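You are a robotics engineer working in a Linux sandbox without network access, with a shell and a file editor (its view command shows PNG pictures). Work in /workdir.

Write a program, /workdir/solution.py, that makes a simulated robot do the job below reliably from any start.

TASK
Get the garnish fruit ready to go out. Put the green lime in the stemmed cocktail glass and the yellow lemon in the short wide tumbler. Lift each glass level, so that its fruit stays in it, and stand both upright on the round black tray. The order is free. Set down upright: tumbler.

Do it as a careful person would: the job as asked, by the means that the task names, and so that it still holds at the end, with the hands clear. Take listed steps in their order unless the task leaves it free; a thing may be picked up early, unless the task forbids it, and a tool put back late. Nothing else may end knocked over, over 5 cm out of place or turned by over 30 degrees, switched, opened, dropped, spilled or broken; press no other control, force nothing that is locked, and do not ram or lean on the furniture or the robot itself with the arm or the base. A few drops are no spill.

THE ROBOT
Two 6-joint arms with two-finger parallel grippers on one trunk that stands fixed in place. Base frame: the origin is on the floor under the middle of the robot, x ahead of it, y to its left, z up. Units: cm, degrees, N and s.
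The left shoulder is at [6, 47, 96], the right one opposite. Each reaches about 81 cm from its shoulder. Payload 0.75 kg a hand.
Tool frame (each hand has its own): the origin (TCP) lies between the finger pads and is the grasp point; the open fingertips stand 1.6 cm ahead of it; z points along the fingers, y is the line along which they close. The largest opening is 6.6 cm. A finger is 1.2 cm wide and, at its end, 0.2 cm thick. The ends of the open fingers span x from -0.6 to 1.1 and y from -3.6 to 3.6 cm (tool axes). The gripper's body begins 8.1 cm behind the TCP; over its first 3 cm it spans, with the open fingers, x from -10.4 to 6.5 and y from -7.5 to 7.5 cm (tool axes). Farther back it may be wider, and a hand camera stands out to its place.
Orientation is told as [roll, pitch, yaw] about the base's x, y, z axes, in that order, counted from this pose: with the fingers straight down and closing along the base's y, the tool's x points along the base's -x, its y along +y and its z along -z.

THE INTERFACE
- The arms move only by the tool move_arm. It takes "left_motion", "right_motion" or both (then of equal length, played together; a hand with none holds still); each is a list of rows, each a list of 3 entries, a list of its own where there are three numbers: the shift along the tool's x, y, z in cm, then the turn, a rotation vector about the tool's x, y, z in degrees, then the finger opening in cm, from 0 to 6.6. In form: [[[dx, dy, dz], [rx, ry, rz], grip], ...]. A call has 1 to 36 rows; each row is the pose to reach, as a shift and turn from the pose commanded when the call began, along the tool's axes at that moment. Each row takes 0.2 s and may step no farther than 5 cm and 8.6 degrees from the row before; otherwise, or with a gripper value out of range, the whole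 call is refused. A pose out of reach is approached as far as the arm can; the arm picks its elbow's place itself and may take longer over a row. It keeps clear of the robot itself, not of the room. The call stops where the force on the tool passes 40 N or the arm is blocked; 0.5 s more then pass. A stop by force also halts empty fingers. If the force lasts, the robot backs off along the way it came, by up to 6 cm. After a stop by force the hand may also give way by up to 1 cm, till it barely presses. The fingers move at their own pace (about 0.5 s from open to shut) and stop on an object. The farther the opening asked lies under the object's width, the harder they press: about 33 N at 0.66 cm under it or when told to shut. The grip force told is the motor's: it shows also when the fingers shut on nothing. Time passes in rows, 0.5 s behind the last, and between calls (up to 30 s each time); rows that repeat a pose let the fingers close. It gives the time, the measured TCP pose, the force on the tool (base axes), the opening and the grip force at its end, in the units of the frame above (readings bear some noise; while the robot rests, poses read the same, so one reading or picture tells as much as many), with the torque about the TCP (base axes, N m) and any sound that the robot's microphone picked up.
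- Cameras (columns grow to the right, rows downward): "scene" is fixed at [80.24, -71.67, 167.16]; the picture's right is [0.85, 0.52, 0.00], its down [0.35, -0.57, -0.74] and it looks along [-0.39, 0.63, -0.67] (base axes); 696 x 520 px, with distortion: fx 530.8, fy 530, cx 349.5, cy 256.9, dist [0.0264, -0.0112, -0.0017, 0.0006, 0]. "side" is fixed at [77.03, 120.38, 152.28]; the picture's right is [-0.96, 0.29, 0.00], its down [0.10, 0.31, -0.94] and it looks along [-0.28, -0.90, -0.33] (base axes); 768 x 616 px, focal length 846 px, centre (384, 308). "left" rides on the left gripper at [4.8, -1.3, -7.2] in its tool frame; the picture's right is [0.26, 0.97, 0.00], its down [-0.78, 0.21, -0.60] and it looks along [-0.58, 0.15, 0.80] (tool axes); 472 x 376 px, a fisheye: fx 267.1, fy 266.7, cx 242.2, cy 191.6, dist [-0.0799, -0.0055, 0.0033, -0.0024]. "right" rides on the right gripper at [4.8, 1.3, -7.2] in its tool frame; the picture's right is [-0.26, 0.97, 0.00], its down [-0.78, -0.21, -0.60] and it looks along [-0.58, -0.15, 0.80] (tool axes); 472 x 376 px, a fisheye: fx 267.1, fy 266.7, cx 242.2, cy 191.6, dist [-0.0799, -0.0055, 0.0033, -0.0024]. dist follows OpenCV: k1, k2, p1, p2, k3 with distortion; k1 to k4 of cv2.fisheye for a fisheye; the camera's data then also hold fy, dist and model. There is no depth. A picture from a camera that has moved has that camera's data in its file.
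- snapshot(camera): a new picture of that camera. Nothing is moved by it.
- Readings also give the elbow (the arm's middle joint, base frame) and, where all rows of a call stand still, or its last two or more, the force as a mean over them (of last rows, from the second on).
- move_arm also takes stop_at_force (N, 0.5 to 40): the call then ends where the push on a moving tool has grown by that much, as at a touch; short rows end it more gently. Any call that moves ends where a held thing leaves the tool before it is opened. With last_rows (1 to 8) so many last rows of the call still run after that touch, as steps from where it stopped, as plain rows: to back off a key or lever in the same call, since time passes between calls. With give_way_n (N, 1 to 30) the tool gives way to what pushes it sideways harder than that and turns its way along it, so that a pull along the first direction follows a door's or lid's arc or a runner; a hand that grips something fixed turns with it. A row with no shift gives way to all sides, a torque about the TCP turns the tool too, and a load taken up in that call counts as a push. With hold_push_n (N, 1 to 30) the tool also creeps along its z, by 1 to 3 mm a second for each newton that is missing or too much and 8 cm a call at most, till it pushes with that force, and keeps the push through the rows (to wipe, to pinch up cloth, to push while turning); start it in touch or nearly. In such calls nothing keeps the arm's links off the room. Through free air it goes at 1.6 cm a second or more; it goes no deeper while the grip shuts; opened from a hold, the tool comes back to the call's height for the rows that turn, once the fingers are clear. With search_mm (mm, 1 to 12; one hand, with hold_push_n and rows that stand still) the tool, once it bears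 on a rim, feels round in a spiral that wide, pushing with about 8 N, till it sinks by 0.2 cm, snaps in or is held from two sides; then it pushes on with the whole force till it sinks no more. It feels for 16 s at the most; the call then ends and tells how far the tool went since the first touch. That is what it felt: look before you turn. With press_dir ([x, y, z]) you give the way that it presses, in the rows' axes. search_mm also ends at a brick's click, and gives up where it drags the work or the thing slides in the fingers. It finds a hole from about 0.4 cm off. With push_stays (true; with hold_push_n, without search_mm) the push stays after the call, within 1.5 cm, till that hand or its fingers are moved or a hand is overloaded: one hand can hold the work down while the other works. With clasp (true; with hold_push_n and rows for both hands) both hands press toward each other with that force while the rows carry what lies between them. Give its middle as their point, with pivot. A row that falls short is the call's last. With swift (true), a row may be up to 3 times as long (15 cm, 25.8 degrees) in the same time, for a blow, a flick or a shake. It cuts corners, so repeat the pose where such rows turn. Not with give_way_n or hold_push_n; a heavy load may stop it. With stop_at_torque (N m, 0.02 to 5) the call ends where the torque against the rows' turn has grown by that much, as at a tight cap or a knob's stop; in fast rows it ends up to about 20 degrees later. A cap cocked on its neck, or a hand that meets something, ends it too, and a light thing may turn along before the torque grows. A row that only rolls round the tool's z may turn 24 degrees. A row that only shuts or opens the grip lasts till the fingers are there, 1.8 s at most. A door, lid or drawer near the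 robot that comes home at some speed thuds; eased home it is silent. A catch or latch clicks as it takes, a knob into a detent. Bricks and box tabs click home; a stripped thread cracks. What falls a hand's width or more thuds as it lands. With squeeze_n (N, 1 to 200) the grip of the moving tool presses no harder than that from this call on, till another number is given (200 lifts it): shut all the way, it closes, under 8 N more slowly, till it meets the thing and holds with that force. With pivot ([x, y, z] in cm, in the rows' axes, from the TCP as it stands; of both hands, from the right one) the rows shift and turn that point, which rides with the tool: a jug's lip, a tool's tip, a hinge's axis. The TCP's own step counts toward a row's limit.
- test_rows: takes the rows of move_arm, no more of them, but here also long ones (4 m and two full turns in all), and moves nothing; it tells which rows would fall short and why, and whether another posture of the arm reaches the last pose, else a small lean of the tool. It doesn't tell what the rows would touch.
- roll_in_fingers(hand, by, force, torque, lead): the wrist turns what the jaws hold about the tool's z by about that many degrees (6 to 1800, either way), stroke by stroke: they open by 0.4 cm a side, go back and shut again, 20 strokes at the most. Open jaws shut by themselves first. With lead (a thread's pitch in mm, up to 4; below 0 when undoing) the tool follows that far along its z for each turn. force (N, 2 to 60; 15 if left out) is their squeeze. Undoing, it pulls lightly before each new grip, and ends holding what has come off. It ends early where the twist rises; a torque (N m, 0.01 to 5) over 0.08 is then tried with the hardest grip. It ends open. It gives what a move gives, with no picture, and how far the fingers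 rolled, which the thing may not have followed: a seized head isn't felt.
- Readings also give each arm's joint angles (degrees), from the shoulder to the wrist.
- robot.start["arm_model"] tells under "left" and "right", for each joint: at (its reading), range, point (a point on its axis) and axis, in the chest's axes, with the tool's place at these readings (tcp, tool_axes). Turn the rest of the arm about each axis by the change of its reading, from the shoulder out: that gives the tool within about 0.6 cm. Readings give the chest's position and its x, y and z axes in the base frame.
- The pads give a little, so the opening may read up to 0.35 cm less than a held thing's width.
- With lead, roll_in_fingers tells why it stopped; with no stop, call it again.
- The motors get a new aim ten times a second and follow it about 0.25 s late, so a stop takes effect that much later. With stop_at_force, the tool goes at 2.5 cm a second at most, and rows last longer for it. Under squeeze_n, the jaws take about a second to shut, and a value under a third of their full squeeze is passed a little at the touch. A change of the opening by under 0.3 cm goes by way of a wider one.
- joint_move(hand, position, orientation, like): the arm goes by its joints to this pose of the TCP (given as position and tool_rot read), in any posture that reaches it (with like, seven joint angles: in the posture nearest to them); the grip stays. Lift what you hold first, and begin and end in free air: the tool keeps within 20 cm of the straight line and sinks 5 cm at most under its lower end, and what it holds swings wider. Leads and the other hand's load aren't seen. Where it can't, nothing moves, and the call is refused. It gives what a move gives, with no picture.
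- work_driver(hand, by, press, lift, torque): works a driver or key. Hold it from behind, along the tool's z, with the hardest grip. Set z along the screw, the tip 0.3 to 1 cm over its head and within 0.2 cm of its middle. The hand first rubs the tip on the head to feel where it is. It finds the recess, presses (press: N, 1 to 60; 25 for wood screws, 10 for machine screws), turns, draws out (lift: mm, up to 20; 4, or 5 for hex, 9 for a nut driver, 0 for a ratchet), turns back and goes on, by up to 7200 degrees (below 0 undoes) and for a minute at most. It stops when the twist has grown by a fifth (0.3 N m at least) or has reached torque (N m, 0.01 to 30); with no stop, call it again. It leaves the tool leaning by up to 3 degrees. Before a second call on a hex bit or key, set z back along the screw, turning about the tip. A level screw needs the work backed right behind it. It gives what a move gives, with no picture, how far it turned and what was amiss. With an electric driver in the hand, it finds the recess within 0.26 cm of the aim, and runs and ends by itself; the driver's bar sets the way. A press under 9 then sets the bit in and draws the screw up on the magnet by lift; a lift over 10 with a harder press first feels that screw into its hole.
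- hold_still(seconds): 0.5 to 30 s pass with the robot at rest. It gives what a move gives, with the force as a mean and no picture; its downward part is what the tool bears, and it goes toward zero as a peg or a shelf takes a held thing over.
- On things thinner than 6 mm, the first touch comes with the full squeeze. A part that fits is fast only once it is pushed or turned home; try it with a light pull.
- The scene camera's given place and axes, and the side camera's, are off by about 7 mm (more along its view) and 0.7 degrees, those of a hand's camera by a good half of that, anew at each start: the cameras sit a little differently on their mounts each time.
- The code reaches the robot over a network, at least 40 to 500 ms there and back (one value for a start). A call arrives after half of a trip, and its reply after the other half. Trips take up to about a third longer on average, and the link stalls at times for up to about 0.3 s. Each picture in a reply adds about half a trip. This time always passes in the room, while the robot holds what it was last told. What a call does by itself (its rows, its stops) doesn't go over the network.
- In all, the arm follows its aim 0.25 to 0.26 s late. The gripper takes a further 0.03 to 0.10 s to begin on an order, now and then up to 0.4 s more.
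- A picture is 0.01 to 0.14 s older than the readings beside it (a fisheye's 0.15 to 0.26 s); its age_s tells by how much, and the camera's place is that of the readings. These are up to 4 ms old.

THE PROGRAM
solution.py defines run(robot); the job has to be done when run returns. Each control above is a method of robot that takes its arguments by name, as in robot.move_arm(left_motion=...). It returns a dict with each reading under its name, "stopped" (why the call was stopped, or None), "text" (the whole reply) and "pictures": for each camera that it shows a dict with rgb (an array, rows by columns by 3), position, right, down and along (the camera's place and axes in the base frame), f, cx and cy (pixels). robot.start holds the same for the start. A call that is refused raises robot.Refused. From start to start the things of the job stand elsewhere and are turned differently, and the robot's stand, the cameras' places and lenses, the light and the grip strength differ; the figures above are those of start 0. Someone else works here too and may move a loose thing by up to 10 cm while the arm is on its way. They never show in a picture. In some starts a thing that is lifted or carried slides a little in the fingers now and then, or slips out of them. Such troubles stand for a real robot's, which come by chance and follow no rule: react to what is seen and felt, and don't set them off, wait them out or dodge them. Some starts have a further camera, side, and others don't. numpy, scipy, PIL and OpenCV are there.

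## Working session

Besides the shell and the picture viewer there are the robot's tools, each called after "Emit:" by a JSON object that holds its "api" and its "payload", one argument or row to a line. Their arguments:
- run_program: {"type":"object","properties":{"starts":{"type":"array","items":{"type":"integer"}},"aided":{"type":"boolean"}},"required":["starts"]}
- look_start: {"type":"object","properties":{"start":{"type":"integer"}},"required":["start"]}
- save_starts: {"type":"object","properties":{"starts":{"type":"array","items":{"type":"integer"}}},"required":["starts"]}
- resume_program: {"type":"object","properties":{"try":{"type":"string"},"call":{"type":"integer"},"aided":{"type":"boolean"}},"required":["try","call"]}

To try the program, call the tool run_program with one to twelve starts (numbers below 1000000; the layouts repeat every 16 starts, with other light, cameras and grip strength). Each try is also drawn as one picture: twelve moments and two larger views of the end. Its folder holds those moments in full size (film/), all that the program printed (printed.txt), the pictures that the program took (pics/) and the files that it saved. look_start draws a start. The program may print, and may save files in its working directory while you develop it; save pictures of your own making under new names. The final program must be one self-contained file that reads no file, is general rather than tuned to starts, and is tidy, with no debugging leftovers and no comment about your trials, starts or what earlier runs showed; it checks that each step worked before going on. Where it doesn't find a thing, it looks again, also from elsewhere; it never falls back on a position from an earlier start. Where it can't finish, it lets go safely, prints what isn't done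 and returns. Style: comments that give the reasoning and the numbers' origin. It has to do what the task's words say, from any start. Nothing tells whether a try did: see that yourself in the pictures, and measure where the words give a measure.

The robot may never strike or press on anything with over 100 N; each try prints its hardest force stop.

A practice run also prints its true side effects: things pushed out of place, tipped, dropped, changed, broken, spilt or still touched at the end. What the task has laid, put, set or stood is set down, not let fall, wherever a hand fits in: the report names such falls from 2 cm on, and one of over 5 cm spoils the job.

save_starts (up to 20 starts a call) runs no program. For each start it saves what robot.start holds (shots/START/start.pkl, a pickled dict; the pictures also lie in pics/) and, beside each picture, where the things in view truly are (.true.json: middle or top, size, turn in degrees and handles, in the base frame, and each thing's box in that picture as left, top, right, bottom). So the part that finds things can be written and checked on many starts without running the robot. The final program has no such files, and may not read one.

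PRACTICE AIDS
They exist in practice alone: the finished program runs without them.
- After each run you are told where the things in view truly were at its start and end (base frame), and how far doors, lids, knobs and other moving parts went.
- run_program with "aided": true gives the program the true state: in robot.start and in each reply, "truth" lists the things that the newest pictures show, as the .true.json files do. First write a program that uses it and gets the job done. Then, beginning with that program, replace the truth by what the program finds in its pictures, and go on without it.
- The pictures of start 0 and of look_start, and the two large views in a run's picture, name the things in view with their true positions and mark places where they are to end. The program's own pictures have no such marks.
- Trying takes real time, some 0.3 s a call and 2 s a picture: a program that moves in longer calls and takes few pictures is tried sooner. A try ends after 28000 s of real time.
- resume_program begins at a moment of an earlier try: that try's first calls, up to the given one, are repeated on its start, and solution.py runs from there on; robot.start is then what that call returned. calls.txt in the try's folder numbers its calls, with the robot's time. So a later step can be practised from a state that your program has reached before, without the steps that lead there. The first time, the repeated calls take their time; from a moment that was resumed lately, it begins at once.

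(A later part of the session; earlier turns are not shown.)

```bash
cd /workdir && cat src/p1_head.py src/p2_vision.py
```

```text
"""Put the lime in the cocktail glass and the lemon in the tumbler, and stand both on the tray.

The hands first calibrate their cameras on their own fingers and on the tray.  After that the
work is a loop: look where things are, do the next step that is missing, look again.  A step
that meets something unexpected (a thing moved, slid or slipped out) backs off safely, and the
loop takes the work up again from what it then sees.

Both glasses are wider than the gripper opens, so they are pinched by the wall.  (Held by its
stem, the cocktail glass is top-heavy and keels over if the grip gives; hanging, it lands on its
foot.)  The lemon is longer than the tumbler is wide, so it goes in end first.

Lengths are in cm and angles in degrees, in the base frame unless said otherwise.
"""
from collections import namedtuple
from contextlib import suppress
from itertools import product

import cv2
import numpy as np
from scipy.ndimage import gaussian_filter1d, maximum_filter
from scipy.optimize import least_squares
from scipy.spatial.transform import Rotation

# ---------------------------------------------------------------------------- geometry

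UP = np.array([0.0, 0.0, 1.0])
FINGERS_DOWN = np.diag([-1.0, 1.0, -1.0])  # the tool's axes at roll = pitch = yaw = 0

# Measures of the bar and the tray.
COUNTER = 90.0
TRAY_RADIUS, TRAY_HEIGHT, TRAY_FLOOR = 17.5, 2.4, 0.45
FARTHEST_MOVE = 11.5  # someone may move a thing by 10 cm, and its place is known to 1.5


def turn(rotation_vector):
    return Rotation.from_rotvec(np.array(rotation_vector, float), degrees=True).as_matrix()


def turn_of(matrix):
    return Rotation.from_matrix(matrix).as_rotvec(degrees=True)


def wrap(angle):
    return (angle + 180.0) % 360.0 - 180.0


def heading(vector):
    return np.degrees(np.arctan2(vector[1], vector[0]))


def direction(yaw, rise=0.0):
    yaw, rise = np.radians(yaw), np.radians(rise)
    return np.array([np.cos(yaw) * np.cos(rise), np.sin(yaw) * np.cos(rise), np.sin(rise)])


def apart(a, b):
    """Distance as seen from above."""
    return np.linalg.norm((np.asarray(a) - b)[..., :2], axis=-1)


def at_height(point, z):
    return np.array([point[0], point[1], z])


def tool_axes(yaw, tilt, roll=0.0):
    """Fingers tilted from straight down towards the heading yaw, then rolled about themselves."""
    return turn(yaw * UP) @ turn([0, -tilt, 0]) @ FINGERS_DOWN @ turn(roll * UP)


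def grid(middle, radius, step):
    """A level square of points round middle, as an array of rows by columns by 3."""
    ticks = np.arange(-radius, radius + step / 2, step)
    return middle + np.stack(np.meshgrid(ticks, ticks, [0.0], indexing="ij"), -1)[:, :, 0]


def circle(radius, z, count):
    angles = np.arange(count) * 2 * np.pi / count
    return np.c_[radius * np.cos(angles), radius * np.sin(angles), np.full(count, z)]


class Setback(Exception):
    """A step did not go as expected; the work goes on from a fresh look."""


# ---------------------------------------------------------------------------- pictures


def sample(image, u, v):
    return cv2.remap(image, u.astype(np.float32), v.astype(np.float32), cv2.INTER_LINEAR)


def blurred(image, sigma):
    return cv2.GaussianBlur(image, (0, 0), sigma)


def brightest(colours):
    """The typical colour among the bright ones, leaving out lamps and glints."""
    whiteness = colours.min(axis=1)
    low, high = np.percentile(whiteness, [80, 94])
    return np.median(colours[(whiteness >= low) & (whiteness <= high)], axis=0)


def agreement(edges, du, dv):
    """Positive where an edge runs along the stroke (du, dv), negative where one crosses it."""
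    square = du * du + dv * dv + 1e-9
    cos, sin = (du * du - dv * dv) / square, 2 * du * dv / square
    return (edges[..., 0] * cos + edges[..., 1] * sin
            - 0.6 * np.abs(edges[..., 1] * cos - edges[..., 0] * sin))


class Picture:
    """A picture with its camera's model."""

    def __init__(self, data):
        self.rgb = np.asarray(data["rgb"], np.float32)
        self.eye = np.array(data["position"], float)
        self.axes = np.array([data["right"], data["down"], data["along"]], float).T
        self.pivot = self.eye  # the point about which the camera's aim is uncertain
        self.fx, self.fy = float(data["f"]), float(data.get("fy", data["f"]))
        self.cx, self.cy = float(data["cx"]) - 0.5, float(data["cy"]) - 0.5  # to pixel middles
        self.fisheye = data.get("model") == "fisheye"
        self.dist = [float(k) for k in data.get("dist", [0] * 5)]
        self.free = np.zeros(self.rgb.shape[:2], np.float32)  # 1 where the room can be seen
        self.free[3:-3, 3:-3] = 1
        if self.fisheye:  # the lens's image circle ends just short of one focal length out
            v, u = np.indices(self.free.shape)
            self.free[np.hypot(u - self.cx, v - self.cy) > 0.95 * self.fx] = 0
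        self._colours = None
        self._edges = {}

    def pixels(self, points):
        """Columns and rows of points that are given in the camera's own axes."""
        x, y, z = np.moveaxis(points, -1, 0)
        k = self.dist
        if self.fisheye:
            r = np.sqrt(x * x + y * y) + 1e-6
            angle = np.minimum(np.arctan2(r, z), 1.4)
            a2 = angle * angle
            scale = angle * (1 + a2 * (k[0] + a2 * (k[1] + a2 * (k[2] + a2 * k[3])))) / r
            u, v = x * scale, y * scale
        else:
            x, y = x / np.maximum(z, 1), y / np.maximum(z, 1)
            r2 = np.minimum(x * x + y * y, 2)
            scale = 1 + r2 * (k[0] + r2 * (k[1] + r2 * k[4]))
            u = x * scale + 2 * k[2] * x * y + k[3] * (r2 + 2 * x * x)
            v = y * scale + 2 * k[3] * x * y + k[2] * (r2 + 2 * y * y)
        return u * self.fx + self.cx, v * self.fy + self.cy

    def project(self, points):
        return np.stack(self.pixels((points - self.eye) @ self.axes), -1)

    def rays(self, pixels):
        """Unit rays through the pixels, in the camera's own axes."""
        lens = np.array([[self.fx, 0, self.cx], [0, self.fy, self.cy], [0, 0, 1]])
        undistort = cv2.fisheye.undistortPoints if self.fisheye else cv2.undistortPoints
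        flat = undistort(np.array(pixels, float).reshape(-1, 1, 2), lens, np.array(self.dist))
        rays = np.c_[flat.reshape(-1, 2), np.ones(len(flat))]
        return rays / np.linalg.norm(rays, axis=1, keepdims=True)

    def turned(self, rotation_vectors):
        """The camera's place and axes after a turn (or each of many) about the pivot."""
        turns = turn(rotation_vectors)
        return self.pivot + turns @ (self.eye - self.pivot), turns @ self.axes

    def hide(self, corners):
        """Leave out what the convex body with these corners covers."""
        points = (corners[:, None] + corners).reshape(-1, 3) / 2  # midpoints too: edges bend
        hull = cv2.convexHull(self.project(points).round().astype(np.int32))
        cv2.fillConvexPoly(self.free, hull, 0)
        cv2.polylines(self.free, [hull], True, 0, thickness=8)

    def colours(self):
        """The colours relative to the white counter, which takes out the light's cast."""
        if self._colours is None:
            smooth = blurred(self.rgb, 0.8)
            seen = smooth[self.free > 0]
            cast = brightest(seen[seen.max(axis=1) < 225])  # overexposed parts have lost the cast
            self._colours = smooth / (cast * brightest(seen)[1] / cast[1])
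        return self._colours

    def coloured(self):
        """Where the picture is strongly yellow or green: peel reflects next to no blue."""
        _, green, blue = np.moveaxis(self.colours(), -1, 0)
        return (green - blue > 0.27 * green + 0.015) & (self.free > 0)

    def edges(self, blur):
        """Per pixel: the doubled edge direction (cos, sin) and whether the pixel counts.

        The gradient is divided by its neighbourhood's strength, so that the faint edges of
        clear glass weigh as much as strong ones as long as they stand out of the grain.
        """
        if not self._edges:
            usable = self.free * (blurred(self.coloured().astype(np.float32), 2.0) < 0.05)
            grey = blurred(np.log(self.rgb.mean(axis=2) + 12), 1.1 if self.fisheye else 0.9)
            gx, gy = cv2.Scharr(grey, -1, 1, 0) / 32, cv2.Scharr(grey, -1, 0, 1) / 32
            energy = gx * gx + gy * gy
            counter = (grey > np.percentile(grey[usable > 0], 90) - 0.5) & (usable > 0)
            grain = max(float(np.percentile(energy[counter], 40)), 1e-6)
            scale = usable / (blurred(energy, 2.5) + 6 * grain)
            self._edges[0] = np.dstack([(gy * gy - gx * gx) * scale, -2 * gx * gy * scale, usable])
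        if blur not in self._edges:
            self._edges[blur] = blurred(self._edges[0], blur)
        return self._edges[blur]


# ---------------------------------------------------------------------------- the tray


def tray_contrast(picture, eyes, axes):
    """How well a dark disc on a bright ground fits, for eyes given from the tray's middle."""
    image = np.dstack([np.minimum(picture.colours().mean(axis=2), 0.7), picture.free])
    inside, outside = (
        sample(image, *picture.pixels((circle(radius, TRAY_HEIGHT, 48) - eyes[:, None]) @ axes))
        for radius in (TRAY_RADIUS - 1.5, TRAY_RADIUS + 2.5))
    seen = inside[..., 1] * outside[..., 1]
    return ((outside[..., 0] - inside[..., 0]) * seen).sum(1) / (0.3 + 0.7 * seen).sum(1)


def tray_edge(picture, eye, axes, reach):
    """Rays to the tray's rim: the steepest dark-to-bright step within reach px of it.

    The near third is left out, as it merges with the tray's side and shadow.
    """
    ring = circle(TRAY_RADIUS, TRAY_HEIGHT, 150)
    ring = ring[ring @ direction(heading(eye)) < 0.5 * TRAY_RADIUS]
    rim, beyond = (np.stack(picture.pixels((ring * [scale, scale, 1] - eye) @ axes), -1)
                   for scale in (1, 1.05))
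    outward = (beyond - rim) / np.linalg.norm(beyond - rim, axis=1, keepdims=True)
    lines = rim[:, None] + outward[:, None] * np.arange(-reach, reach, 0.25)[:, None]
    u, v = np.moveaxis(lines, -1, 0)
    brightness = sample(picture.colours().mean(axis=2), u, v)
    slope = gaussian_filter1d(brightness, 2, axis=1, order=1) * (brightness < 0.7)
    good = (sample(picture.free, u, v).min(axis=1) > 0.5) & (slope.max(axis=1) > 0.025)
    if good.sum() < 20:
        raise Setback("the tray's edge is not to be seen")
    return picture.rays(lines[good, slope.argmax(axis=1)[good]])


def tray_misfit(picture, rays, eye, axes):
    """By about how many px the rays pass the tray's rim."""
    rays = rays @ axes.T
    depth = (TRAY_HEIGHT - eye[2]) / np.minimum(rays[:, 2], -0.05)
    hits = eye + depth[:, None] * rays
    across = np.cross(rays, np.cross(UP, hits))
    across /= np.linalg.norm(across, axis=1, keepdims=True)
    gaps = hits[:, :2] * (1 - TRAY_RADIUS / apart(hits, 0))[:, None]
    return (gaps * across[:, :2]).sum(axis=1) * picture.fx / depth


def find_tray(picture, near, radius):
    """The middle of the tray's underside, from a camera whose aim is known."""
    places = grid(near, radius, 1.0).reshape(-1, 3)
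    contrast = tray_contrast(picture, picture.eye - places, picture.axes)
    if contrast.max() < 0.2:  # a whole tray gives about twice that
        raise Setback("the tray is not to be seen")
    middle = places[contrast.argmax()]
    for reach in (12, 6):
        rays = tray_edge(picture, picture.eye - middle, picture.axes, reach)
        middle[:2] = least_squares(
            lambda xy: tray_misfit(picture, rays, picture.eye - [*xy, COUNTER], picture.axes),
            middle[:2], loss="cauchy").x
    return middle


def trace_tray(picture, middle):
    """Rays to the edge of a tray whose place is known, from a camera whose aim is not."""
    turns = np.array(list(product(np.arange(-12, 12.1, 1.5), repeat=3)))
    eyes, axes = picture.turned(turns)
    contrast = tray_contrast(picture, eyes - middle, axes) - 2e-4 * (turns ** 2).sum(axis=1)
    if contrast.max() < 0.2:
        raise Setback("the tray is not where it was")
    error = np.r_[turns[contrast.argmax()], 0, 0, 0]

    def camera(error):
        eye, axes = picture.turned(error[:3])
        return eye + error[3:] - middle, axes

    for reach in (16, 8):
        rays = tray_edge(picture, *camera(error), reach)
        error = least_squares(
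            lambda e: np.r_[tray_misfit(picture, rays, *camera(e)), e / [4, 4, 4, 2, 2, 0.5]],
            error, loss="soft_l1").x
    return rays[np.abs(tray_misfit(picture, rays, *camera(error))) < 2.5]


# ---------------------------------------------------------------------------- the glasses


class Glass:
    """A clear glass, found by matching its outline to the edge directions in a picture.

    rings: (radius, height, weight) of the circles that show.
    walls: ((radius, height), (radius, height), weight) of the stretches whose sides show.
    solid: (radius, bottom, top) of cylinders that enclose it.
    pinch: its wall's radius and outward lean where the fingers pinch it.
    seat: the height of its fruit's middle when the fruit lies in it.
    least_match: more than chance edges give; the fewer strokes, the higher that is.
    """

    def __init__(self, name, rings, walls, solid, pinch, seat, least_match):
        self.name, self.solid, self.pinch, self.seat = name, solid, pinch, seat
        self.height, self.least_match = solid[-1][-1], least_match
        points, spans, weights = [], [], []
        for radius, z, weight in rings:
            ring = circle(radius, z, int(radius * 12))
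            points += list(ring)
            spans += list(np.cross(UP, ring) * 2 * np.pi / len(ring))
            weights += [weight] * len(ring)
        self._rings = [np.array(a, np.float32) for a in (points, spans, weights)]
        pieces = []
        for low, high, weight in walls:
            count = int(np.ceil(np.linalg.norm(np.subtract(high, low)) / 0.6))
            span = np.subtract(high, low) / count
            pieces += [(*(low + (k + 0.5) * span), *span, weight, side)
                       for k in range(count) for side in (-1, 1)]
        self._walls = np.array(pieces, np.float32).T

    def _strokes(self, picture, eyes, axes):
        """The outline as short strokes (u, v, du, dv, weight), for eyes given from the foot."""
        eyes, axes = eyes.astype(np.float32), axes.astype(np.float32)
        r, z, dr, dz, weight, side = self._walls
        # A wall shows where the line of sight grazes it.
        graze = (r - dr / dz * (z - eyes[:, 2:])) / (np.hypot(eyes[:, :1], eyes[:, 1:2]) + 1e-6)
        angle = np.arctan2(eyes[:, 1:2], eyes[:, :1]) + side * np.arccos(np.clip(graze, -1, 1))
        cos, sin, one = np.cos(angle), np.sin(angle), np.ones_like(angle)
        walls = (np.stack([r * cos, r * sin, z * one], -1),
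                 np.stack([dr * cos, dr * sin, dz * one], -1), weight * (np.abs(graze) < 1))
        points, spans, weights = (
            np.concatenate([np.broadcast_to(ring, (len(eyes),) + ring.shape), wall], axis=1)
            for ring, wall in zip(self._rings, walls))
        points = (points - eyes[:, None]) @ axes
        u, v = picture.pixels(points)
        u2, v2 = picture.pixels(points + 0.1 * spans @ axes)
        return u, v, 10 * (u2 - u), 10 * (v2 - v), weights

    def _match(self, picture, eyes, axes, blur):
        """The share of the outline that lies on fitting edges; hidden parts count in part."""
        u, v, du, dv, weights = self._strokes(picture, eyes, axes)
        edges = sample(picture.edges(blur), u, v)
        weights = weights * np.minimum(np.hypot(du, dv), 12)
        found = (weights * np.tanh(1.5 * agreement(edges, du, dv))).sum(axis=1)
        return found / ((weights * (0.4 + 0.6 * edges[..., 2])).sum(axis=1) + 1e-6)

    def matches(self, picture, places):
        """The match for the glass standing at each of a grid of places."""
        flat = places.reshape(-1, 3)
        blur = 2.0 if picture.fisheye else 1.0
        parts = np.array_split(flat, 1 + len(flat) // 500)
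        return np.concatenate([self._match(picture, picture.eye - part, picture.axes, blur)
                               for part in parts]).reshape(places.shape[:2])

    def _refine(self, picture, foot):
        """Draw the outline onto the nearest edges; gives the match and the foot's place."""
        # Free on the counter; the height and the camera's aim are as good as the calibration.
        spread = np.array([3, 3, 0.4, 0.7, 0.7, 0.7])
        state, nudge = np.zeros(6), 0.02
        for reach in (4, 3, 3, 2, 2, 1.5, 1.5):
            states = (state + np.r_[np.zeros((1, 6)), nudge * np.eye(6)]) * spread
            eyes, axes = picture.turned(states[:, 3:])
            us, vs, *rest = self._strokes(picture, eyes - foot - states[:, :3], axes)
            u, v, du, dv, weights = (a[0, :, None] for a in (us, vs, *rest))
            length = np.hypot(du, dv) + 1e-6
            nu, nv = -dv / length, du / length
            across = np.linspace(-2.5, 2.5, 21) * reach
            edges = sum(sample(picture.edges(0.8), u + t * du + nu * across,
                               v + t * dv + nv * across) for t in (-0.33, 0, 0.33)) / 3
            pull = np.maximum(agreement(edges, du, dv), 0) ** 2
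            pull = pull * np.exp(-0.5 * (across / reach) ** 2)
            total = pull.sum(axis=1) + 1e-9
            trust = (weights * length)[:, 0] * total / (total + 1) / (10 * reach ** 2)
            slopes = ((us[1:] - us[0]) * nu.T + (vs[1:] - vs[0]) * nv.T) / nudge
            state += np.linalg.solve(np.eye(6) + (slopes * trust) @ slopes.T,
                                     slopes @ (trust * (pull @ across) / total) - state)
        eye, axes = picture.turned(state[3:] * spread[3:])
        foot = foot + state[:3] * spread[:3]
        match = self._match(picture, (eye - foot)[None], axes, 1.2)[0]
        return match - 0.005 * state[2:] @ state[2:], foot

    def locate(self, picture, middles, favour):
        """The best match around any of middles and the foot's place; favour adds other evidence."""
        fits = []
        for middle in middles:
            places = grid(middle, FARTHEST_MOVE, 0.3)
            matches = self.matches(picture, places) + favour(places)
            peaks = matches == maximum_filter(matches, 3)
            best = places[peaks][np.argsort(-matches[peaks])[:8]]
            fits += [self._refine(picture, foot) for foot in best]
        return max(((match + favour(foot), foot) for match, foot in fits), key=lambda fit: fit[0])


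# The profiles are measured on side views of the two glasses.
TUMBLER = Glass(
    "tumbler",
    rings=[(3.87, 9.2, 1.0), (3.5, 0.05, 0.6), (3.3, 1.3, 0.8)],  # rim, bottom, inner floor
    walls=[((3.5, 0), (3.95, 9.2), 1.0), ((3.32, 1.3), (3.72, 9.2), 0.5)],  # outside, inside
    solid=[(4.0, 0.0, 9.2)], pinch=(3.75, 3), seat=4.8, least_match=0.26)
COCKTAIL_GLASS = Glass(
    "cocktail glass",
    rings=[(5.05, 13.9, 1.5), (3.55, 0.1, 0.7)],  # rim, foot
    walls=[((0.4, 1.6), (0.4, 7.4), 0.5), ((1.2, 8), (2.6, 9), 1.0), ((2.6, 9), (3.6, 10), 1.0),
           ((3.6, 10), (4.4, 11), 1.0), ((4.4, 11), (4.85, 12), 1.0),
           ((4.85, 12), (5.1, 13.2), 1.0)],  # stem, bowl
    solid=[(3.6, 0.0, 0.8), (0.6, 0.0, 8.5), (3.6, 8.5, 10.0), (5.15, 10.0, 14.0)],
    pinch=(4.9, 11), seat=11.8, least_match=0.38)


# ---------------------------------------------------------------------------- the fruit

Sighting = namedtuple("Sighting", "middle axis misfit")


def onto_edge(picture, border, middle):
    """Move a patch's border out to the true edge: at a grazing view, gloss whitens the peel."""
    scales = np.linspace(0.9, 1.2, 46)
    lines = middle + (border - middle)[:, None] * scales[:, None]
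    colours = np.sqrt(sample(picture.colours(), *np.moveaxis(lines, -1, 0)))
    slope = np.linalg.norm(gaussian_filter1d(colours, 1.5, axis=1, order=1), axis=2)
    nearness = np.exp(-0.5 * ((scales - 1.03) / 0.1) ** 2)
    return lines[np.arange(len(lines)), (slope * nearness).argmax(axis=1)]


class Fruit:
    """A citrus fruit, found by its colour and fitted as an ellipsoid.

    hues: the range of red over green in its peel, relative to the counter's white.
    """

    def __init__(self, name, half_length, radius, hues):
        self.name, self.half_length, self.radius, self.hues = name, half_length, radius, hues

    def outlines(self, picture):
        """For each patch of the fruit's colour, the rays along its unhidden border."""
        colours = picture.colours()
        hue = colours[..., 0] / (colours[..., 1] + 1e-3)
        low, high = self.hues
        mask = (picture.coloured() & (hue > low - 0.1) & (hue < high + 0.15)).astype(np.uint8)
        # Closing joins what a glass's rim or a highlight cuts apart.
        mask = cv2.morphologyEx(mask, cv2.MORPH_OPEN, np.ones((3, 3), np.uint8))
        mask = cv2.morphologyEx(mask, cv2.MORPH_CLOSE, np.ones((5, 5), np.uint8))
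        unhidden = cv2.erode(picture.free, np.ones((5, 5), np.uint8))
        outlines = []
        for contour in cv2.findContours(mask, cv2.RETR_EXTERNAL, cv2.CHAIN_APPROX_NONE)[0]:
            if cv2.contourArea(contour) < 100:
                continue
            # A fruit is convex: dents in the patch are highlights or things in front of it.
            hull = cv2.fillConvexPoly(np.zeros_like(mask), cv2.convexHull(contour), 1)
            usable = (unhidden > 0) & (cv2.erode(hull, np.ones((5, 5), np.uint8)) == 0)
            border = contour[usable[contour[..., 1], contour[..., 0]]]
            if len(border) > 0.25 * len(contour) and low < np.median(hue[hull & mask > 0]) < high:
                border = onto_edge(picture, border[::1 + len(border) // 100], contour.mean(axis=0))
                outlines.append(picture.rays(border) @ picture.axes.T)
        return outlines

    def fit(self, picture, rays, middle, spread, axis, swing):
        """Fit the ellipsoid to an outline.

        middle is expected within spread (x, y, z) and the long axis within swing (sideways,
        upwards) of axis.  The misfit is the outline's mean distance, as a share of the radius.
        """
        sideways = direction(heading(axis) + 90)
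        upwards = np.cross(axis, sideways)

        def swung(state):
            return turn(state[3] * upwards - state[4] * sideways) @ axis

        def gaps(state):
            along = swung(state)
            squash = np.eye(3) - (1 - self.radius / self.half_length) * np.outer(along, along)
            lines = rays @ squash
            passing = np.cross(squash @ (picture.eye - middle - state[:3]), lines)
            return np.linalg.norm(passing, axis=1) / np.linalg.norm(lines, axis=1) - self.radius

        def errors(state):
            # The peel is within 0.1 cm of an ellipsoid; its tip and hidden parts are outliers.
            gap = gaps(state) / 0.1
            robust = np.sign(gap) * np.sqrt(np.log1p(gap * gap) * 25 / len(gap))
            return np.r_[robust, state / [*spread, *swing]]

        starts = (-60, 0, 60) if swing[0] > 90 else (0,)
        best = min((least_squares(errors, [0.01, 0, 0, yaw, 0], x_scale=[1, 1, 1, 20, 20],
                                  method="lm") for yaw in starts), key=lambda fit: fit.cost).x
        return Sighting(middle + best[:3], swung(best), np.abs(gaps(best)).mean() / self.radius)

    def lying(self, picture):
        """Sightings of the fruit lying on the counter or the tray, the best first."""
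        sightings = []
        for rays in self.outlines(picture):
            sight = rays.mean(axis=0)
            if sight[2] < -0.2:
                middle = picture.eye + sight * (COUNTER + self.radius - picture.eye[2]) / sight[2]
                seen = self.fit(picture, rays, middle, (10, 10, 0.4), direction(0), (1000, 3))
                if seen.misfit < 0.1 and abs(seen.middle[2] - middle[2]) < 1.5:
                    sightings.append(seen)
        return sorted(sightings, key=lambda seen: seen.misfit)

    def around(self, picture, middle, axis, swing):
        """The sighting of the fruit about where it is expected, at any height; else None."""
        sight = (middle - picture.eye) / np.linalg.norm(middle - picture.eye)
        width = 1.5 * self.half_length / np.linalg.norm(middle - picture.eye)
        outlines = [rays for rays in self.outlines(picture)
                    if np.linalg.norm(rays.mean(axis=0) - sight) < width]
        if not outlines:
            return None
        rays = max(outlines, key=lambda rays: rays.var(axis=0).sum())
        seen = self.fit(picture, rays, middle, (3, 3, 3), axis, (swing, swing))
        return seen if seen.misfit < 0.15 else None

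    def shows_at(self, picture, points):
        """For each point, whether a patch of the fruit's size lies in line with it, to 2 cm.

        Seen through glass the outline is bent, so its shape is not asked for.
        """
        offsets = points - picture.eye
        shows = np.zeros(offsets.shape[:-1], bool)
        for rays in self.outlines(picture):
            beside = np.linalg.norm(np.cross(rays.mean(axis=0), offsets), axis=-1)
            size = np.sqrt(rays.var(axis=0).sum()) * np.linalg.norm(offsets, axis=-1) / self.radius
            shows |= (beside < 2) & (0.8 < size) & (size < 1.5)
        return shows


# The half lengths leave out the pointed tips.
LEMON = Fruit("lemon", half_length=3.85, radius=2.87, hues=(0.92, 1.5))
LIME = Fruit("lime", half_length=2.75, radius=2.35, hues=(0.4, 0.98))
```

```bash
cd /workdir && cat src/p3_hand.py
```

```text
# ---------------------------------------------------------------------------- the arms

Pose = namedtuple("Pose", "point axes")

UPPER_ARM, FOREARM, WRIST_TO_TCP = 30.6, 30.0, 20.0  # between the axes of the arm's model
# How far the joints' readings may be off: yaw, forearm dip, forearm roll, bend, tool roll.
JOINT_SPREAD = np.array([1.0, 1.4, 3.0, 3.0, 3.0])
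BRISK, STEADY, GENTLE = 11.0, 8.0, 4.0  # cm/s: empty, loaded, close to things
CLEAR_HEIGHT = COUNTER + 20.0  # fingers and a held fruit pass over the glasses here


def shifted(pose, shift):
    return Pose(pose.point + shift, pose.axes)


def backed(pose, distance):
    return shifted(pose, -distance * pose.axes[:, 2])


def axes_from(joints):
    """The tool's axes at these five angles (shoulder and elbow count as one: the dip)."""
    yaw, dip, *wrist = joints
    forearm = turn(yaw * UP) @ turn([0, dip, 0])
    along, across, upwards = (forearm @ Rotation.from_euler("XYX", wrist, True).as_matrix()).T
    return np.c_[-upwards, across, along]


def misalignment(joints, offsets):
    """The turn about the TCP from the hand as read to the hand as it truly is."""
    return axes_from(joints + offsets) @ axes_from(joints).T


def both_fingers(points, opening):
    """Points given on one shut finger, on each of the two fingers at this opening."""
    return [(np.array(points) + [0, opening / 2, 0]) * [1, side, 1] for side in (-1, 1)]


# The gripper's shape in the tool frame, from its data sheet and its pictures.
FINGER_EDGES = [[(-0.17, 0, 1.1), (-1.98, 0.41, -4.56)], [(0.89, 0.17, 1.26), (1.77, 2.11, -3.16)],
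                [(0.46, -0.03, 1.28), (-0.34, -0.05, 1.25)]]
FINGER_TIP = [(-0.5, 0, 1.55), (0.95, 0, 1.55), (0.95, 0.25, 1.55)]
FINGER_KNEE = [(-1.8, 0.3, -3.5), (1.9, 0.3, -3.5), (1.9, 2.4, -3.5), (-1.8, 2.4, -3.5)]
FINGER_ROOT = [(3.3, 0.3, -4.9), (3.3, 3.2, -4.9), (3.5, 0.3, -6), (3.5, 3.6, -6),
               (-2.8, 0.4, -7), (-2.8, 4.2, -7), (2, 0.4, -7), (2, 4.2, -7)]
FINGER_BALLS = {(0.25, 0.2, 1): 0.6, (0.2, 0.6, -0.8): 1, (0, 1.2, -3): 1.7, (0.3, 1.8, -5.5): 2.6}
BODY_BALLS = {(0, -5.5, -8.3): 2.7, (0, -2, -8.3): 2.7, (0, 2, -8.3): 2.7, (0, 5.5, -8.3): 2.7,
              (-0.5, 0, -12): 3.6, (-0.5, 0, -16): 3.6, (0, 0, -20): 3.6, (-5, 0, -12.5): 1.8,
              (-8.7, 0, -11.7): 3.2, (5.4, -1.3, -7.9): 1.2, (5.4, 1.3, -7.9): 1.2}
WIDE_OPEN = 6.6


def clearance(pose, obstacles):
    """The least gap between the open gripper and upright cylinders (x, y, radius, bottom, top)."""
    middles = np.vstack([*both_fingers(list(FINGER_BALLS), WIDE_OPEN), list(BODY_BALLS)])
    radii = np.array(2 * list(FINGER_BALLS.values()) + list(BODY_BALLS.values()))
    middles = (pose.point + middles @ pose.axes.T)[:, None]
    beside = apart(middles[..., :2], obstacles[:, :2]) - obstacles[:, 2]
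    beyond = np.maximum(obstacles[:, 3] - middles[..., 2], middles[..., 2] - obstacles[:, 4])
    return (np.hypot(np.maximum(beside, 0), np.maximum(beyond, 0)) - radii[:, None]).min()


def find_mount(picture, pose):
    """How far a hand camera sits off its given place, from the open fingers' edges."""
    ends = np.vstack(both_fingers(FINGER_EDGES, WIDE_OPEN))
    points = pose.point + np.linspace(ends[:, 0], ends[:, 1], 17, axis=1) @ pose.axes.T

    def match(shifts, blur):
        pixels = picture.project(points - (shifts @ pose.axes.T)[:, None, None])
        u, v = ((pixels[:, :, 1:] + pixels[:, :, :-1]) / 2).reshape(len(shifts), -1, 2).T
        du, dv = np.diff(pixels, axis=2).reshape(len(shifts), -1, 2).T
        return (agreement(sample(picture.edges(blur), u, v), du, dv) * np.hypot(du, dv)).sum(0)

    best = np.zeros((1, 3))
    for step, count, blur in ((0.15, 8, 4.0), (0.06, 2, 2.0), (0.025, 2, 1.0), (0.01, 2, 0.7)):
        steps = step * np.array(list(product(range(-count, count + 1), repeat=3)))
        shifts = (best[:, None] + steps).reshape(-1, 3)
        best = shifts[np.argsort(-match(shifts, blur))[:12]]
    return best[0]


class Hand:
    """One arm.  Its poses are true ones: what the readings are off by is made up for here."""

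    def __init__(self, robot, side):
        self.robot, self.side = robot, side
        self.outward = 1 if side == "left" else -1  # along the base's y
        self.shoulder = np.add(robot.start["chest position"],
                               robot.start["arm_model"][side]["point"][1])
        self.offsets = np.zeros(5)
        self.opening = WIDE_OPEN
        self._read(robot.start)
        self.aim = self.command = self.home = self.reading
        self.drag = np.zeros(2)  # which way friction acts in shoulder and elbow, from -1 to 1
        picture = Picture(robot.start["pictures"][side])
        self.mount = find_mount(picture, self.reading)
        self.eye = (picture.eye - self.reading.point) @ self.reading.axes + self.mount

    def _read(self, reply):
        turned = Rotation.from_euler("xyz", reply[f"{self.side}_tool_rot"], degrees=True)
        self.reading = Pose(np.array(reply[f"{self.side}_position"], float),
                            turned.as_matrix() @ FINGERS_DOWN)
        self.width = reply[f"{self.side}_width"]
        yaw, shoulder, _, elbow, roll, bend, spin = reply[f"{self.side}_joint angles"]
        mirror = -self.outward  # the left arm counts its yaw and rolls the other way round
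        self.joints = np.array(
            [mirror * yaw, shoulder + elbow - 90, mirror * roll, bend, mirror * spin])

    @property
    def pose(self):
        return Pose(self.reading.point, misalignment(self.joints, self.offsets) @ self.reading.axes)

    @property
    def height(self):
        return self.reading.point[2]

    @property
    def sag(self):
        return self.aim.point[2] - self.height

    @property
    def holding(self):
        return self.opening == 0 and self.width > 0.15  # the thinnest thing is a glass's wall

    def look(self):
        picture = Picture(self.robot.snapshot(camera=self.side)["pictures"][self.side])
        point, axes = self.pose
        picture.eye, picture.pivot = point + axes @ self.eye, point
        picture.axes = misalignment(self.joints, self.offsets) @ picture.axes
        for part in (FINGER_TIP + FINGER_KNEE, FINGER_KNEE + FINGER_ROOT):
            for corners in both_fingers(part, self.width):
                picture.hide(point + corners @ axes.T)
        return picture

    def facing(self, target, axes, sight):
        """The pose with these axes that has the target at sight (tool axes) from the camera."""
        return Pose(target - axes @ (self.eye + np.multiply(sight, [1, self.outward, 1])), axes)

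    def bearing(self, point):
        return heading(point - self.shoulder)

    # ------------------------------------------------------------------------ planning

    def _wrist(self, pose):
        return backed(pose, WRIST_TO_TCP).point - self.shoulder

    def _arm_angles(self, pose):
        """The upper arm's lean from the vertical and the elbow's bend."""
        wrist = self._wrist(pose)
        stretch = np.linalg.norm(wrist)
        at_shoulder, at_wrist = (
            np.arccos(np.clip((near ** 2 + stretch ** 2 - far ** 2) / (2 * near * stretch), -1, 1))
            for near, far in ((UPPER_ARM, FOREARM), (FOREARM, UPPER_ARM)))
        return np.degrees([np.arccos(wrist[2] / stretch) - at_shoulder, at_shoulder + at_wrist])

    def _joints_for(self, pose):
        wrist, dip = self._wrist(pose), self._arm_angles(pose).sum() - 90
        x, y, z = pose.axes.T
        in_forearm = (turn(heading(wrist) * UP) @ turn([0, dip, 0])).T @ np.c_[z, y, -x]
        return np.r_[heading(wrist), dip, Rotation.from_matrix(in_forearm).as_euler("XYX", True)]

    def _as_read(self, pose):
        return Pose(pose.point, axes_from(self._joints_for(pose) - self.offsets))

    def strain(self, pose):
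        """0 for an easy pose, 1 for one just short of the arm's limits or a straight wrist."""
        pose = self._as_read(pose)
        stretch = np.linalg.norm(self._wrist(pose))
        *_, roll, bend, spin = np.abs(self._joints_for(pose))
        ranges = ((stretch, 53, 59.5), (stretch, 24, 15), (roll, 130, 165), (bend, 25, 8),
                  (bend, 110, 123), (spin, 140, 171))
        return max(0, *((value - easy) / (limit - easy) for value, easy, limit in ranges))

    def choose(self, options, poses_for, obstacles):
        """The best of options (drawback, option) whose poses are in reach and clear of things."""
        best, least = None, np.inf
        for drawback, option in sorted(options, key=lambda entry: entry[0]):
            if drawback >= least:
                break
            poses = poses_for(option)
            strain = max(self.strain(pose) for pose in poses)
            gap = min(clearance(pose, obstacles) for pose in poses)
            cost = drawback + 3 * strain ** 2 + max(0, 2.5 - gap) ** 2
            if strain < 0.9 and gap > 0.1 and cost < least:
                best, least = option, cost
        if best is None:
            raise Setback(f"the {self.side} hand finds no way to get there")
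        return best

    def _raised(self, pose):
        """The pose at the clear height or above, drawn in if the arm would be overstretched."""
        raised = shifted(pose, max(0, CLEAR_HEIGHT - pose.point[2]) * UP)
        while np.linalg.norm(self._wrist(raised)) > max(55, np.linalg.norm(self._wrist(pose))):
            raised = shifted(raised, -0.5 * direction(heading(self._wrist(pose))))
        return raised

    def _between(self, start, end, shares, by_joints):
        """Poses along an arc round the shoulder.

        The tool turns the shortest way, which keeps a glass level, or else as the joints do,
        which keeps a large turn within their ranges.
        """
        polar = np.array([[self.bearing(point), apart(point, self.shoulder), point[2]]
                          for point in (start.point, end.point)])
        joints = np.array([self._joints_for(start), self._joints_for(end)])
        shortest = turn_of(end.axes @ start.axes.T)
        poses = []
        for share in shares:
            mix = np.array([1 - share, share])
            bearing, radius, z = mix @ polar
            axes = axes_from(mix @ joints) if by_joints else turn(share * shortest) @ start.axes
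            poses.append(Pose(at_height(self.shoulder + radius * direction(bearing), z), axes))
        return poses

    # ------------------------------------------------------------------------ moving

    def _aim_at(self, aim):
        """Set the command ahead of the aim by as much as weight and friction hold the arm back.

        The angles are measured lags of the empty arm; the shoulder's grow with its reach.
        """
        lean, _ = angles = self._arm_angles(aim)
        turning = np.clip(6 * (angles - self._arm_angles(self.aim)), -1, 1)
        self.drag = np.clip(self.drag + turning, -1, 1)
        yaw, reach = heading(self._wrist(aim)), apart(self._wrist(aim), 0)
        leads = self.drag * [0.3 + 0.018 * reach, 0.4] + [0.8 - 0.042 * reach, 0]
        joints = (self.shoulder, self.shoulder + UPPER_ARM * direction(yaw, 90 - lean))
        point, axes = self.aim = aim
        for lead, joint in zip(leads, joints):
            swing = turn(lead * direction(yaw + 90))
            point, axes = joint + swing @ (point - joint), swing @ axes
        self.command = Pose(point, axes)
        return self.command

    def _play(self, aims, **options):
        last_aim, origin = self.aim, self.command  # rows count from the last command
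        rows = [[((point - origin.point) @ origin.axes).tolist(),
                 turn_of(origin.axes.T @ axes).tolist(), float(self.opening)]
                for point, axes in map(self._aim_at, aims)]
        try:
            reply = self.robot.move_arm(**{f"{self.side}_motion": rows}, **options)
        except self.robot.Refused as refusal:
            self.aim, self.command = last_aim, origin
            raise Setback(f"a move was refused: {refusal}") from refusal
        self._read(reply)
        if reply["stopped"] or "out of reach" in reply["text"]:
            self.aim = self.command = self.reading  # the robot goes on from where the arm got to
            raise Setback(reply["stopped"] or f"the {self.side} arm fell short")

    def _drive(self, aim, speed, by_joints=False):
        """Ease in and out: jerks shake a load and show as force on the soft joints."""
        path = self._between(self.aim, aim, np.linspace(0, 1, 11), by_joints)
        seconds = 10 * max(max(np.linalg.norm(b.point - a.point) / speed,
                               np.linalg.norm(turn_of(a.axes.T @ b.axes)) / 21)  # degrees/s
                           for a, b in zip(path, path[1:]))
        rows = 2 + int(seconds / 0.2)
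        if rows > 34:  # too long for one call
            self._drive(path[5], speed, by_joints)
            self._drive(aim, speed, by_joints)
        else:
            shares = np.sin(np.arange(1, rows + 1) / rows * np.pi / 2) ** 2
            self._play(self._between(self.aim, aim, shares, by_joints))

    def move(self, pose, speed=STEADY, within=None, sag=0.0, by_joints=False):
        """Go to the pose, aiming higher by sag; correct till the hand is within so many cm."""
        if self.strain(pose) > 1.1:
            raise Setback(f"the {self.side} hand cannot reach that far")
        self._drive(shifted(self._as_read(pose), sag * UP), speed, by_joints)
        for _ in range(3):
            error = pose.point - self.pose.point
            if within is None or np.abs(error).max() < within:
                break
            aim = shifted(self.aim, error)
            lag = aim.point - pose.point
            if apart(lag, 0) > 2 or not -2 < lag[2] < 3:  # more than friction and load explain
                raise Setback(f"the {self.side} hand is held up")
            self._drive(aim, GENTLE)

    def travel(self, pose, speed=BRISK):
        """Go to the pose over the top of the glasses, unless it is right at hand."""
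        swing = np.linalg.norm(turn_of(pose.axes.T @ self.pose.axes))
        if apart(pose.point, self.pose.point) < 3 and swing < 20:
            self.move(pose)
            return
        if self.height < CLEAR_HEIGHT - 2.5:
            self.move(self._raised(self.pose), speed)
        self.move(self._raised(pose), speed, by_joints=True)
        if pose.point[2] < CLEAR_HEIGHT:
            self.move(pose)

    def lower_to_touch(self, lowest):
        """Step down till the hand no longer follows, or to lowest.

        The joints' friction hides a light touch from the force reading, but the arm is soft:
        two steps too deep press with some 4 N.
        """
        step, free_sag = 0.35 * UP, max(self.sag, -0.2)
        while self.height > lowest:
            if self.sag < free_sag - 0.65:
                self._drive(shifted(self.aim, step), GENTLE)  # ease off again
                break
            self._drive(shifted(self.aim, -step), GENTLE)

    def open(self, width):
        self.opening = min(width, WIDE_OPEN)
        self._play([self.aim] * 3)

    def grip(self, force):
        """Shut the fingers with this force (N) at the most; gives the width they stop at."""
        self.opening = 0.0
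        self._play([self.aim] * 5, squeeze_n=force)
        return self.width
```

```bash
cd /workdir && sed -n 1,300p src/p4_job.py
```

```text
# ---------------------------------------------------------------------------- the bar

WORK_RADIUS = 52.0  # the job's things stand this near the tray; farther off are the bar's own
REACH = 75.0  # from the shoulder, as seen from above


def fit_offsets(hands, views, tray):
    """The tray's place and each hand's joint offsets that fit all views of the tray at once."""
    def unpack(state):
        middle = tray + [2 * state[0], 2 * state[1], 0]  # the scene camera is good to some 2 cm
        offsets = dict(zip(hands, state[2:12].reshape(2, 5) * JOINT_SPREAD))
        # What the offsets leave over, anew in each view: a shift and a turn.
        slacks = state[12:].reshape(-1, 6) * [0.3, 0.3, 0.3, 0.4, 0.4, 0.4]
        return middle, offsets, slacks

    def errors(state):
        middle, offsets, slacks = unpack(state)
        parts = [state]
        for (hand, joints, picture, rays), slack in zip(views, slacks):
            eye, axes = picture.turned(turn_of(misalignment(joints, offsets[hand])) + slack[3:])
            misfit = tray_misfit(picture, rays, eye + slack[:3] - middle, axes)
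            parts.append(0.5 * misfit)  # neighbouring points err alike, so each counts for less
        return np.concatenate(parts)

    return unpack(least_squares(errors, np.zeros(12 + 6 * len(views)), max_nfev=30).x)[:2]


class Bar:
    """The hands, the fixed cameras and what is known of the things on the counter."""

    def __init__(self, robot):
        self.robot = robot
        self.hands = [Hand(robot, side) for side in ("left", "right")]
        self.cameras = [name for name in ("scene", "side") if name in robot.start["pictures"]]
        self.scene_shift = np.zeros(3)
        self.tray = None
        self.places = {}  # where each glass was last seen

    def overview(self, camera="scene"):
        picture = Picture(self.robot.snapshot(camera=camera)["pictures"][camera])
        if camera == "scene":
            picture.eye = picture.pivot = picture.eye + self.scene_shift
        return picture

    def calibrate(self):
        """Look at the level tray in three wrist postures a hand, to learn how the hands point."""
        self.clear_hands()
        seen = find_tray(self.overview(), np.array([50, 0, COUNTER]), 30)  # where both arms reach
        views = []
        for hand in self.hands:
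            towards = direction(hand.bearing(seen))
            beside = [min(seen[0], 42), seen[1] + 28 * hand.outward]
            for point in (at_height(hand.shoulder + 32 * towards, COUNTER + 29),
                          at_height(beside, COUNTER + 23), hand.home.point):
                tilt = np.degrees(np.arctan2(apart(seen, point), point[2] - COUNTER)) - 20
                hand.travel(Pose(point, tool_axes(heading(seen - point), tilt)))
                picture = hand.look()
                views.append((hand, hand.joints, picture, trace_tray(picture, seen)))
        if apart(find_tray(self.overview(), seen, FARTHEST_MOVE), seen) > 0.7:
            raise Setback("the tray moved meanwhile")
        self.tray, offsets = fit_offsets(self.hands, views, seen)
        self.scene_shift = self.tray - seen
        for hand in self.hands:
            hand.offsets = offsets[hand]
        return True

    def clear_hands(self):
        for hand in self.hands:
            if np.linalg.norm(hand.pose.point - hand.home.point) > 3:
                hand.travel(hand.home)
        return True

    def follow_tray(self):
        """See whether the tray has moved; what stands on it has gone along."""
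        shift = find_tray(self.overview(), self.tray, FARTHEST_MOVE) - self.tray
        if apart(shift, 0) > 0.7:
            for glass, place in self.places.items():
                self.places[glass] = place + shift * self.on_tray(place)
            self.tray = self.tray + shift

    def on_tray(self, place):
        return apart(place, self.tray) < TRAY_RADIUS - 4.5  # a whole foot within the rim

    def ground(self, place):
        return at_height(place, COUNTER + TRAY_FLOOR * self.on_tray(place))

    def obstacles(self, but=None):
        """The counter, the tray's rim and the glasses, as upright cylinders."""
        cylinders = [(0, 0, 1000, 0, COUNTER)]
        cylinders += [(x, y, 0.4, 0, z)
                      for x, y, z in self.tray + circle(TRAY_RADIUS - 0.3, TRAY_HEIGHT, 90)]
        for glass, (x, y, z) in self.places.items():
            if glass is not but:
                cylinders += [(x, y, r, z + bottom, z + top) for r, bottom, top in glass.solid]
        return np.array(cylinders, float)

    def spot_for(self, hand, glass):
        """A place well inside the tray's rim, near this hand and apart from the other glass."""
        spots = self.tray + circle(8.5, TRAY_FLOOR, 72)
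        cost = apart(spots, hand.shoulder) - 0.5 * hand.outward * spots[:, 1]
        for other, place in self.places.items():
            if other is not glass:
                cost += 20 * np.maximum(0, 15 - apart(spots, place))
        return spots[cost.argmin()]


# ---------------------------------------------------------------------------- the job

FRUIT_SQUEEZE, FULL_SQUEEZE = 15, 200  # N; 200 lifts the limit
PAD = 0.8  # the pads' middle lies this far ahead of the TCP
BITE = 2.7  # pinching a glass, the fingertips reach this far below its rim
LIFT = TRAY_HEIGHT + 1.5  # a glass's foot clears the tray's rim and has not far to fall
LEG = 5.0  # a glass is carried this far between looks

# Where a thing is put in a hand camera's view (tool axes): the fingers leave the top free.
AHEAD = np.array([-0.2, 0.05, 0.98])
BESIDE_FRUIT = np.array([-0.1, 0.53, 0.84])


class Serving:
    """One fruit, its glass and the hand that is nearest to them.

    A subclass names fruit and glass, and gives:
    grip_behind: how far behind its middle the fruit is gripped.
    pick_tilts: the tilts of the fingers for that, the best first.
    release: between which heights of its middle the fruit is let go in the glass.
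    let_go: how wide the fingers have room to open on the filled glass's wall.
    slant(axes): how ill a turn of the hand suits putting the fruit in, in degrees.
    """

    def __init__(self, bar):
        self.bar = bar
        self.hand = None
        self.lying = None  # the last sighting of the fruit outside the glass
        self.held = None  # the same in the fingers, in the tool frame
        self.filled = False
        self.side = 1  # which wall is pinched: 1 for the one away from the robot's middle

    def advance(self):
        """Look, and do the next step that is missing; tells whether none was."""
        if self.hand is None:
            place = self.find_fruit().middle
            self.hand = min(self.bar.hands, key=lambda hand: apart(hand.shoulder, place))
        self.bar.follow_tray()
        self.hand.opening = WIDE_OPEN
        picture, foot = self.find_glass(
            lambda foot: self.viewpoint(self.hand, foot + self.glass.height / 2 * UP, 25 * AHEAD))
        self.filled = self.fruit.shows_at(picture, foot + self.glass.seat * UP)
        if not self.filled:
            self.fill()
        elif not self.bar.on_tray(foot):
            self.serve()
        else:
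            return True
        return False

    def still_stands(self):
        """Whether the scene camera shows peel where the fruit was left, on the tray."""
        self.bar.follow_tray()
        picture = self.bar.overview()
        seat = self.bar.places[self.glass] + circle(0.7, self.glass.seat, 8)
        return sample(picture.coloured().astype(np.float32), *picture.project(seat).T).min() > 0.5

    # ------------------------------------------------------------------------ looking

    def viewpoint(self, hand, target, sight, lowest=COUNTER):
        """A pose, no lower than lowest, that has the target at sight from the hand's camera."""
        options = []
        for tilt in range(-10, 61, 5):
            pose = hand.facing(target, tool_axes(hand.bearing(target), tilt), sight)
            rise = max(0, lowest - pose.point[2])
            options.append((abs(tilt - 25) / 20 + rise / 2, shifted(pose, rise * UP)))
        return hand.choose(options, lambda pose: [pose], self.bar.obstacles())

    def sight_glass(self, picture, expected, droops=(0,)):
        """The glass's foot as the hand's picture shows it, or None.

        droops: by how much the camera may be lower than read, which matters in a flat view.
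        """
        def favour(places):
            evidence = 0.08 * (apart(places, expected) < 2)
            if self.filled:
                evidence += 0.1 * self.fruit.shows_at(picture, places + self.glass.seat * UP)
            return evidence

        middles = [self.bar.ground(expected) + droop * UP for droop in droops]
        match, foot = self.glass.locate(picture, middles, favour)
        if match < self.glass.least_match:
            return None
        self.bar.places[self.glass] = self.bar.ground(foot)
        return foot

    def likely_places(self):
        """Where the glass was last seen, then where the scene camera shows something like it."""
        last = self.bar.places.get(self.glass)
        if last is not None:
            yield last
        places = grid(self.bar.tray, WORK_RADIUS, 0.5).reshape(-1, 1, 3)
        places = places[(apart(places, self.bar.tray) < WORK_RADIUS)
                        & (apart(places, self.hand.shoulder) < REACH)
                        & (places[..., 0] > self.bar.tray[0] - 30)][:, None]  # on the counter
        matches = self.glass.matches(self.bar.overview(), places)
        if last is not None:
            matches += 0.3 * (apart(places, last) < FARTHEST_MOVE) - (apart(places, last) < 3)
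        for _ in range(6):
            guess = places[matches.argmax(), 0]
            yield self.bar.ground(guess)
            matches[apart(places, guess) < 7] = -1

    def find_glass(self, viewing):
        """Take close looks from viewing(place) till one shows the glass where it is aimed."""
        for guess in self.likely_places():
            for _ in range(3):
                self.hand.travel(viewing(guess), STEADY if self.hand.holding else BRISK)
                picture = self.hand.look()
                foot = self.sight_glass(picture, guess)
                if foot is None:
                    break
                if apart(foot, guess) < 2.5:
                    return picture, foot
                guess = self.bar.ground(foot)
        raise Setback(f"the {self.glass.name} is not to be seen")

    def seems_moved(self, foot):
        """Whether the scene camera shows the glass elsewhere than at this place."""
        places = grid(self.bar.ground(foot), FARTHEST_MOVE, 0.5)
        matches = self.glass.matches(self.bar.overview(), places)
        here = apart(places, foot) < 2.5
        return matches[~here].max() > max(0.22, matches[here].max())

    def close_in(self, viewing, hovering):
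        """Find the glass, come down just over its rim and see that it is still there.

        From that near the hand may see too little of it; then the scene camera is asked.
        Gives the last picture and the foot's place.
        """
        for again in range(3):
            before = self.bar.places[self.glass]
            picture, foot = self.find_glass(viewing)
            stayed = apart(foot, before) < 1.5
            if stayed:  # two sightings are better than one
                foot = (foot + before) / 2
            pose = hovering(picture, foot)
            if self.hand.height < pose.point[2] + 1:
                self.hand.move(shifted(self.hand.pose, (pose.point[2] + 3 - self.hand.height) * UP))
            self.hand.move(shifted(pose, 3 * UP))
            self.hand.move(pose, GENTLE, within=0.3)
            picture = self.hand.look()
            seen = self.sight_glass(picture, foot)
            if seen is not None and apart(seen, foot) < 1.5:
                return picture, (seen + foot) / 2
            if again and stayed or seen is None and not self.seems_moved(foot):
                return picture, foot
            self.bar.places[self.glass] = self.bar.ground(foot)  # the better view is to decide
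        raise Setback(f"the {self.glass.name} does not stand still")

    def fruit_views(self):
        """Pictures that may show the fruit, the ones that cost least first."""
        hands = [self.hand] if self.hand else self.bar.hands
        if self.hand:
            yield self.hand.look()
            yield self.bar.overview()
        self.bar.clear_hands()
        yield from map(self.bar.overview, self.bar.cameras)
        for hand in hands:
            for x, y in ((-8, 28), (10, 28), (2, 44), (24, 30), (0, 8)):
                target = self.bar.tray + [x, y * hand.outward, 0]
                hand.travel(self.viewpoint(hand, target, 34 * AHEAD))
                yield hand.look()
            self.bar.clear_hands()

    def find_fruit(self):
        for picture in self.fruit_views():
            for seen in self.fruit.lying(picture):
                # Farther out are other yellow and green things: only a close fit counts there.
                if apart(seen.middle, self.bar.tray) < WORK_RADIUS or seen.misfit < 0.05:
                    middle = self.bar.ground(seen.middle) + self.fruit.radius * UP
                    self.lying = seen._replace(middle=middle)
                    return self.lying
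        raise Setback(f"the {self.fruit.name} is not to be seen")

    # ------------------------------------------------------------------------ the fruit

    def fruit_grasp(self, yaw, tilt, lean):
        """Fingers across the fruit, tilted along its axis, which points roughly towards yaw."""
        yaw += wrap(2 * (heading(self.lying.axis) - yaw)) / 2
        axes = turn(lean * direction(yaw)) @ tool_axes(yaw, tilt)
        return backed(Pose(self.lying.middle + self.grip_behind * direction(yaw), axes), PAD)

    def reach_fruit(self):
        """Close in by stages, looking at each; tells whether the fruit stayed as it lay."""
        def poses_for(way):
            grasp = self.fruit_grasp(*way)
            return ([backed(grasp, distance) for distance in (0, 3.5, 7, 14)]
                    + [shifted(grasp, rise * UP) for rise in (4, 8)])

        hand, planned = self.hand, self.lying
        options = [(abs(tilt - self.pick_tilts[0]) / 10 + abs(lean) / 8,
```

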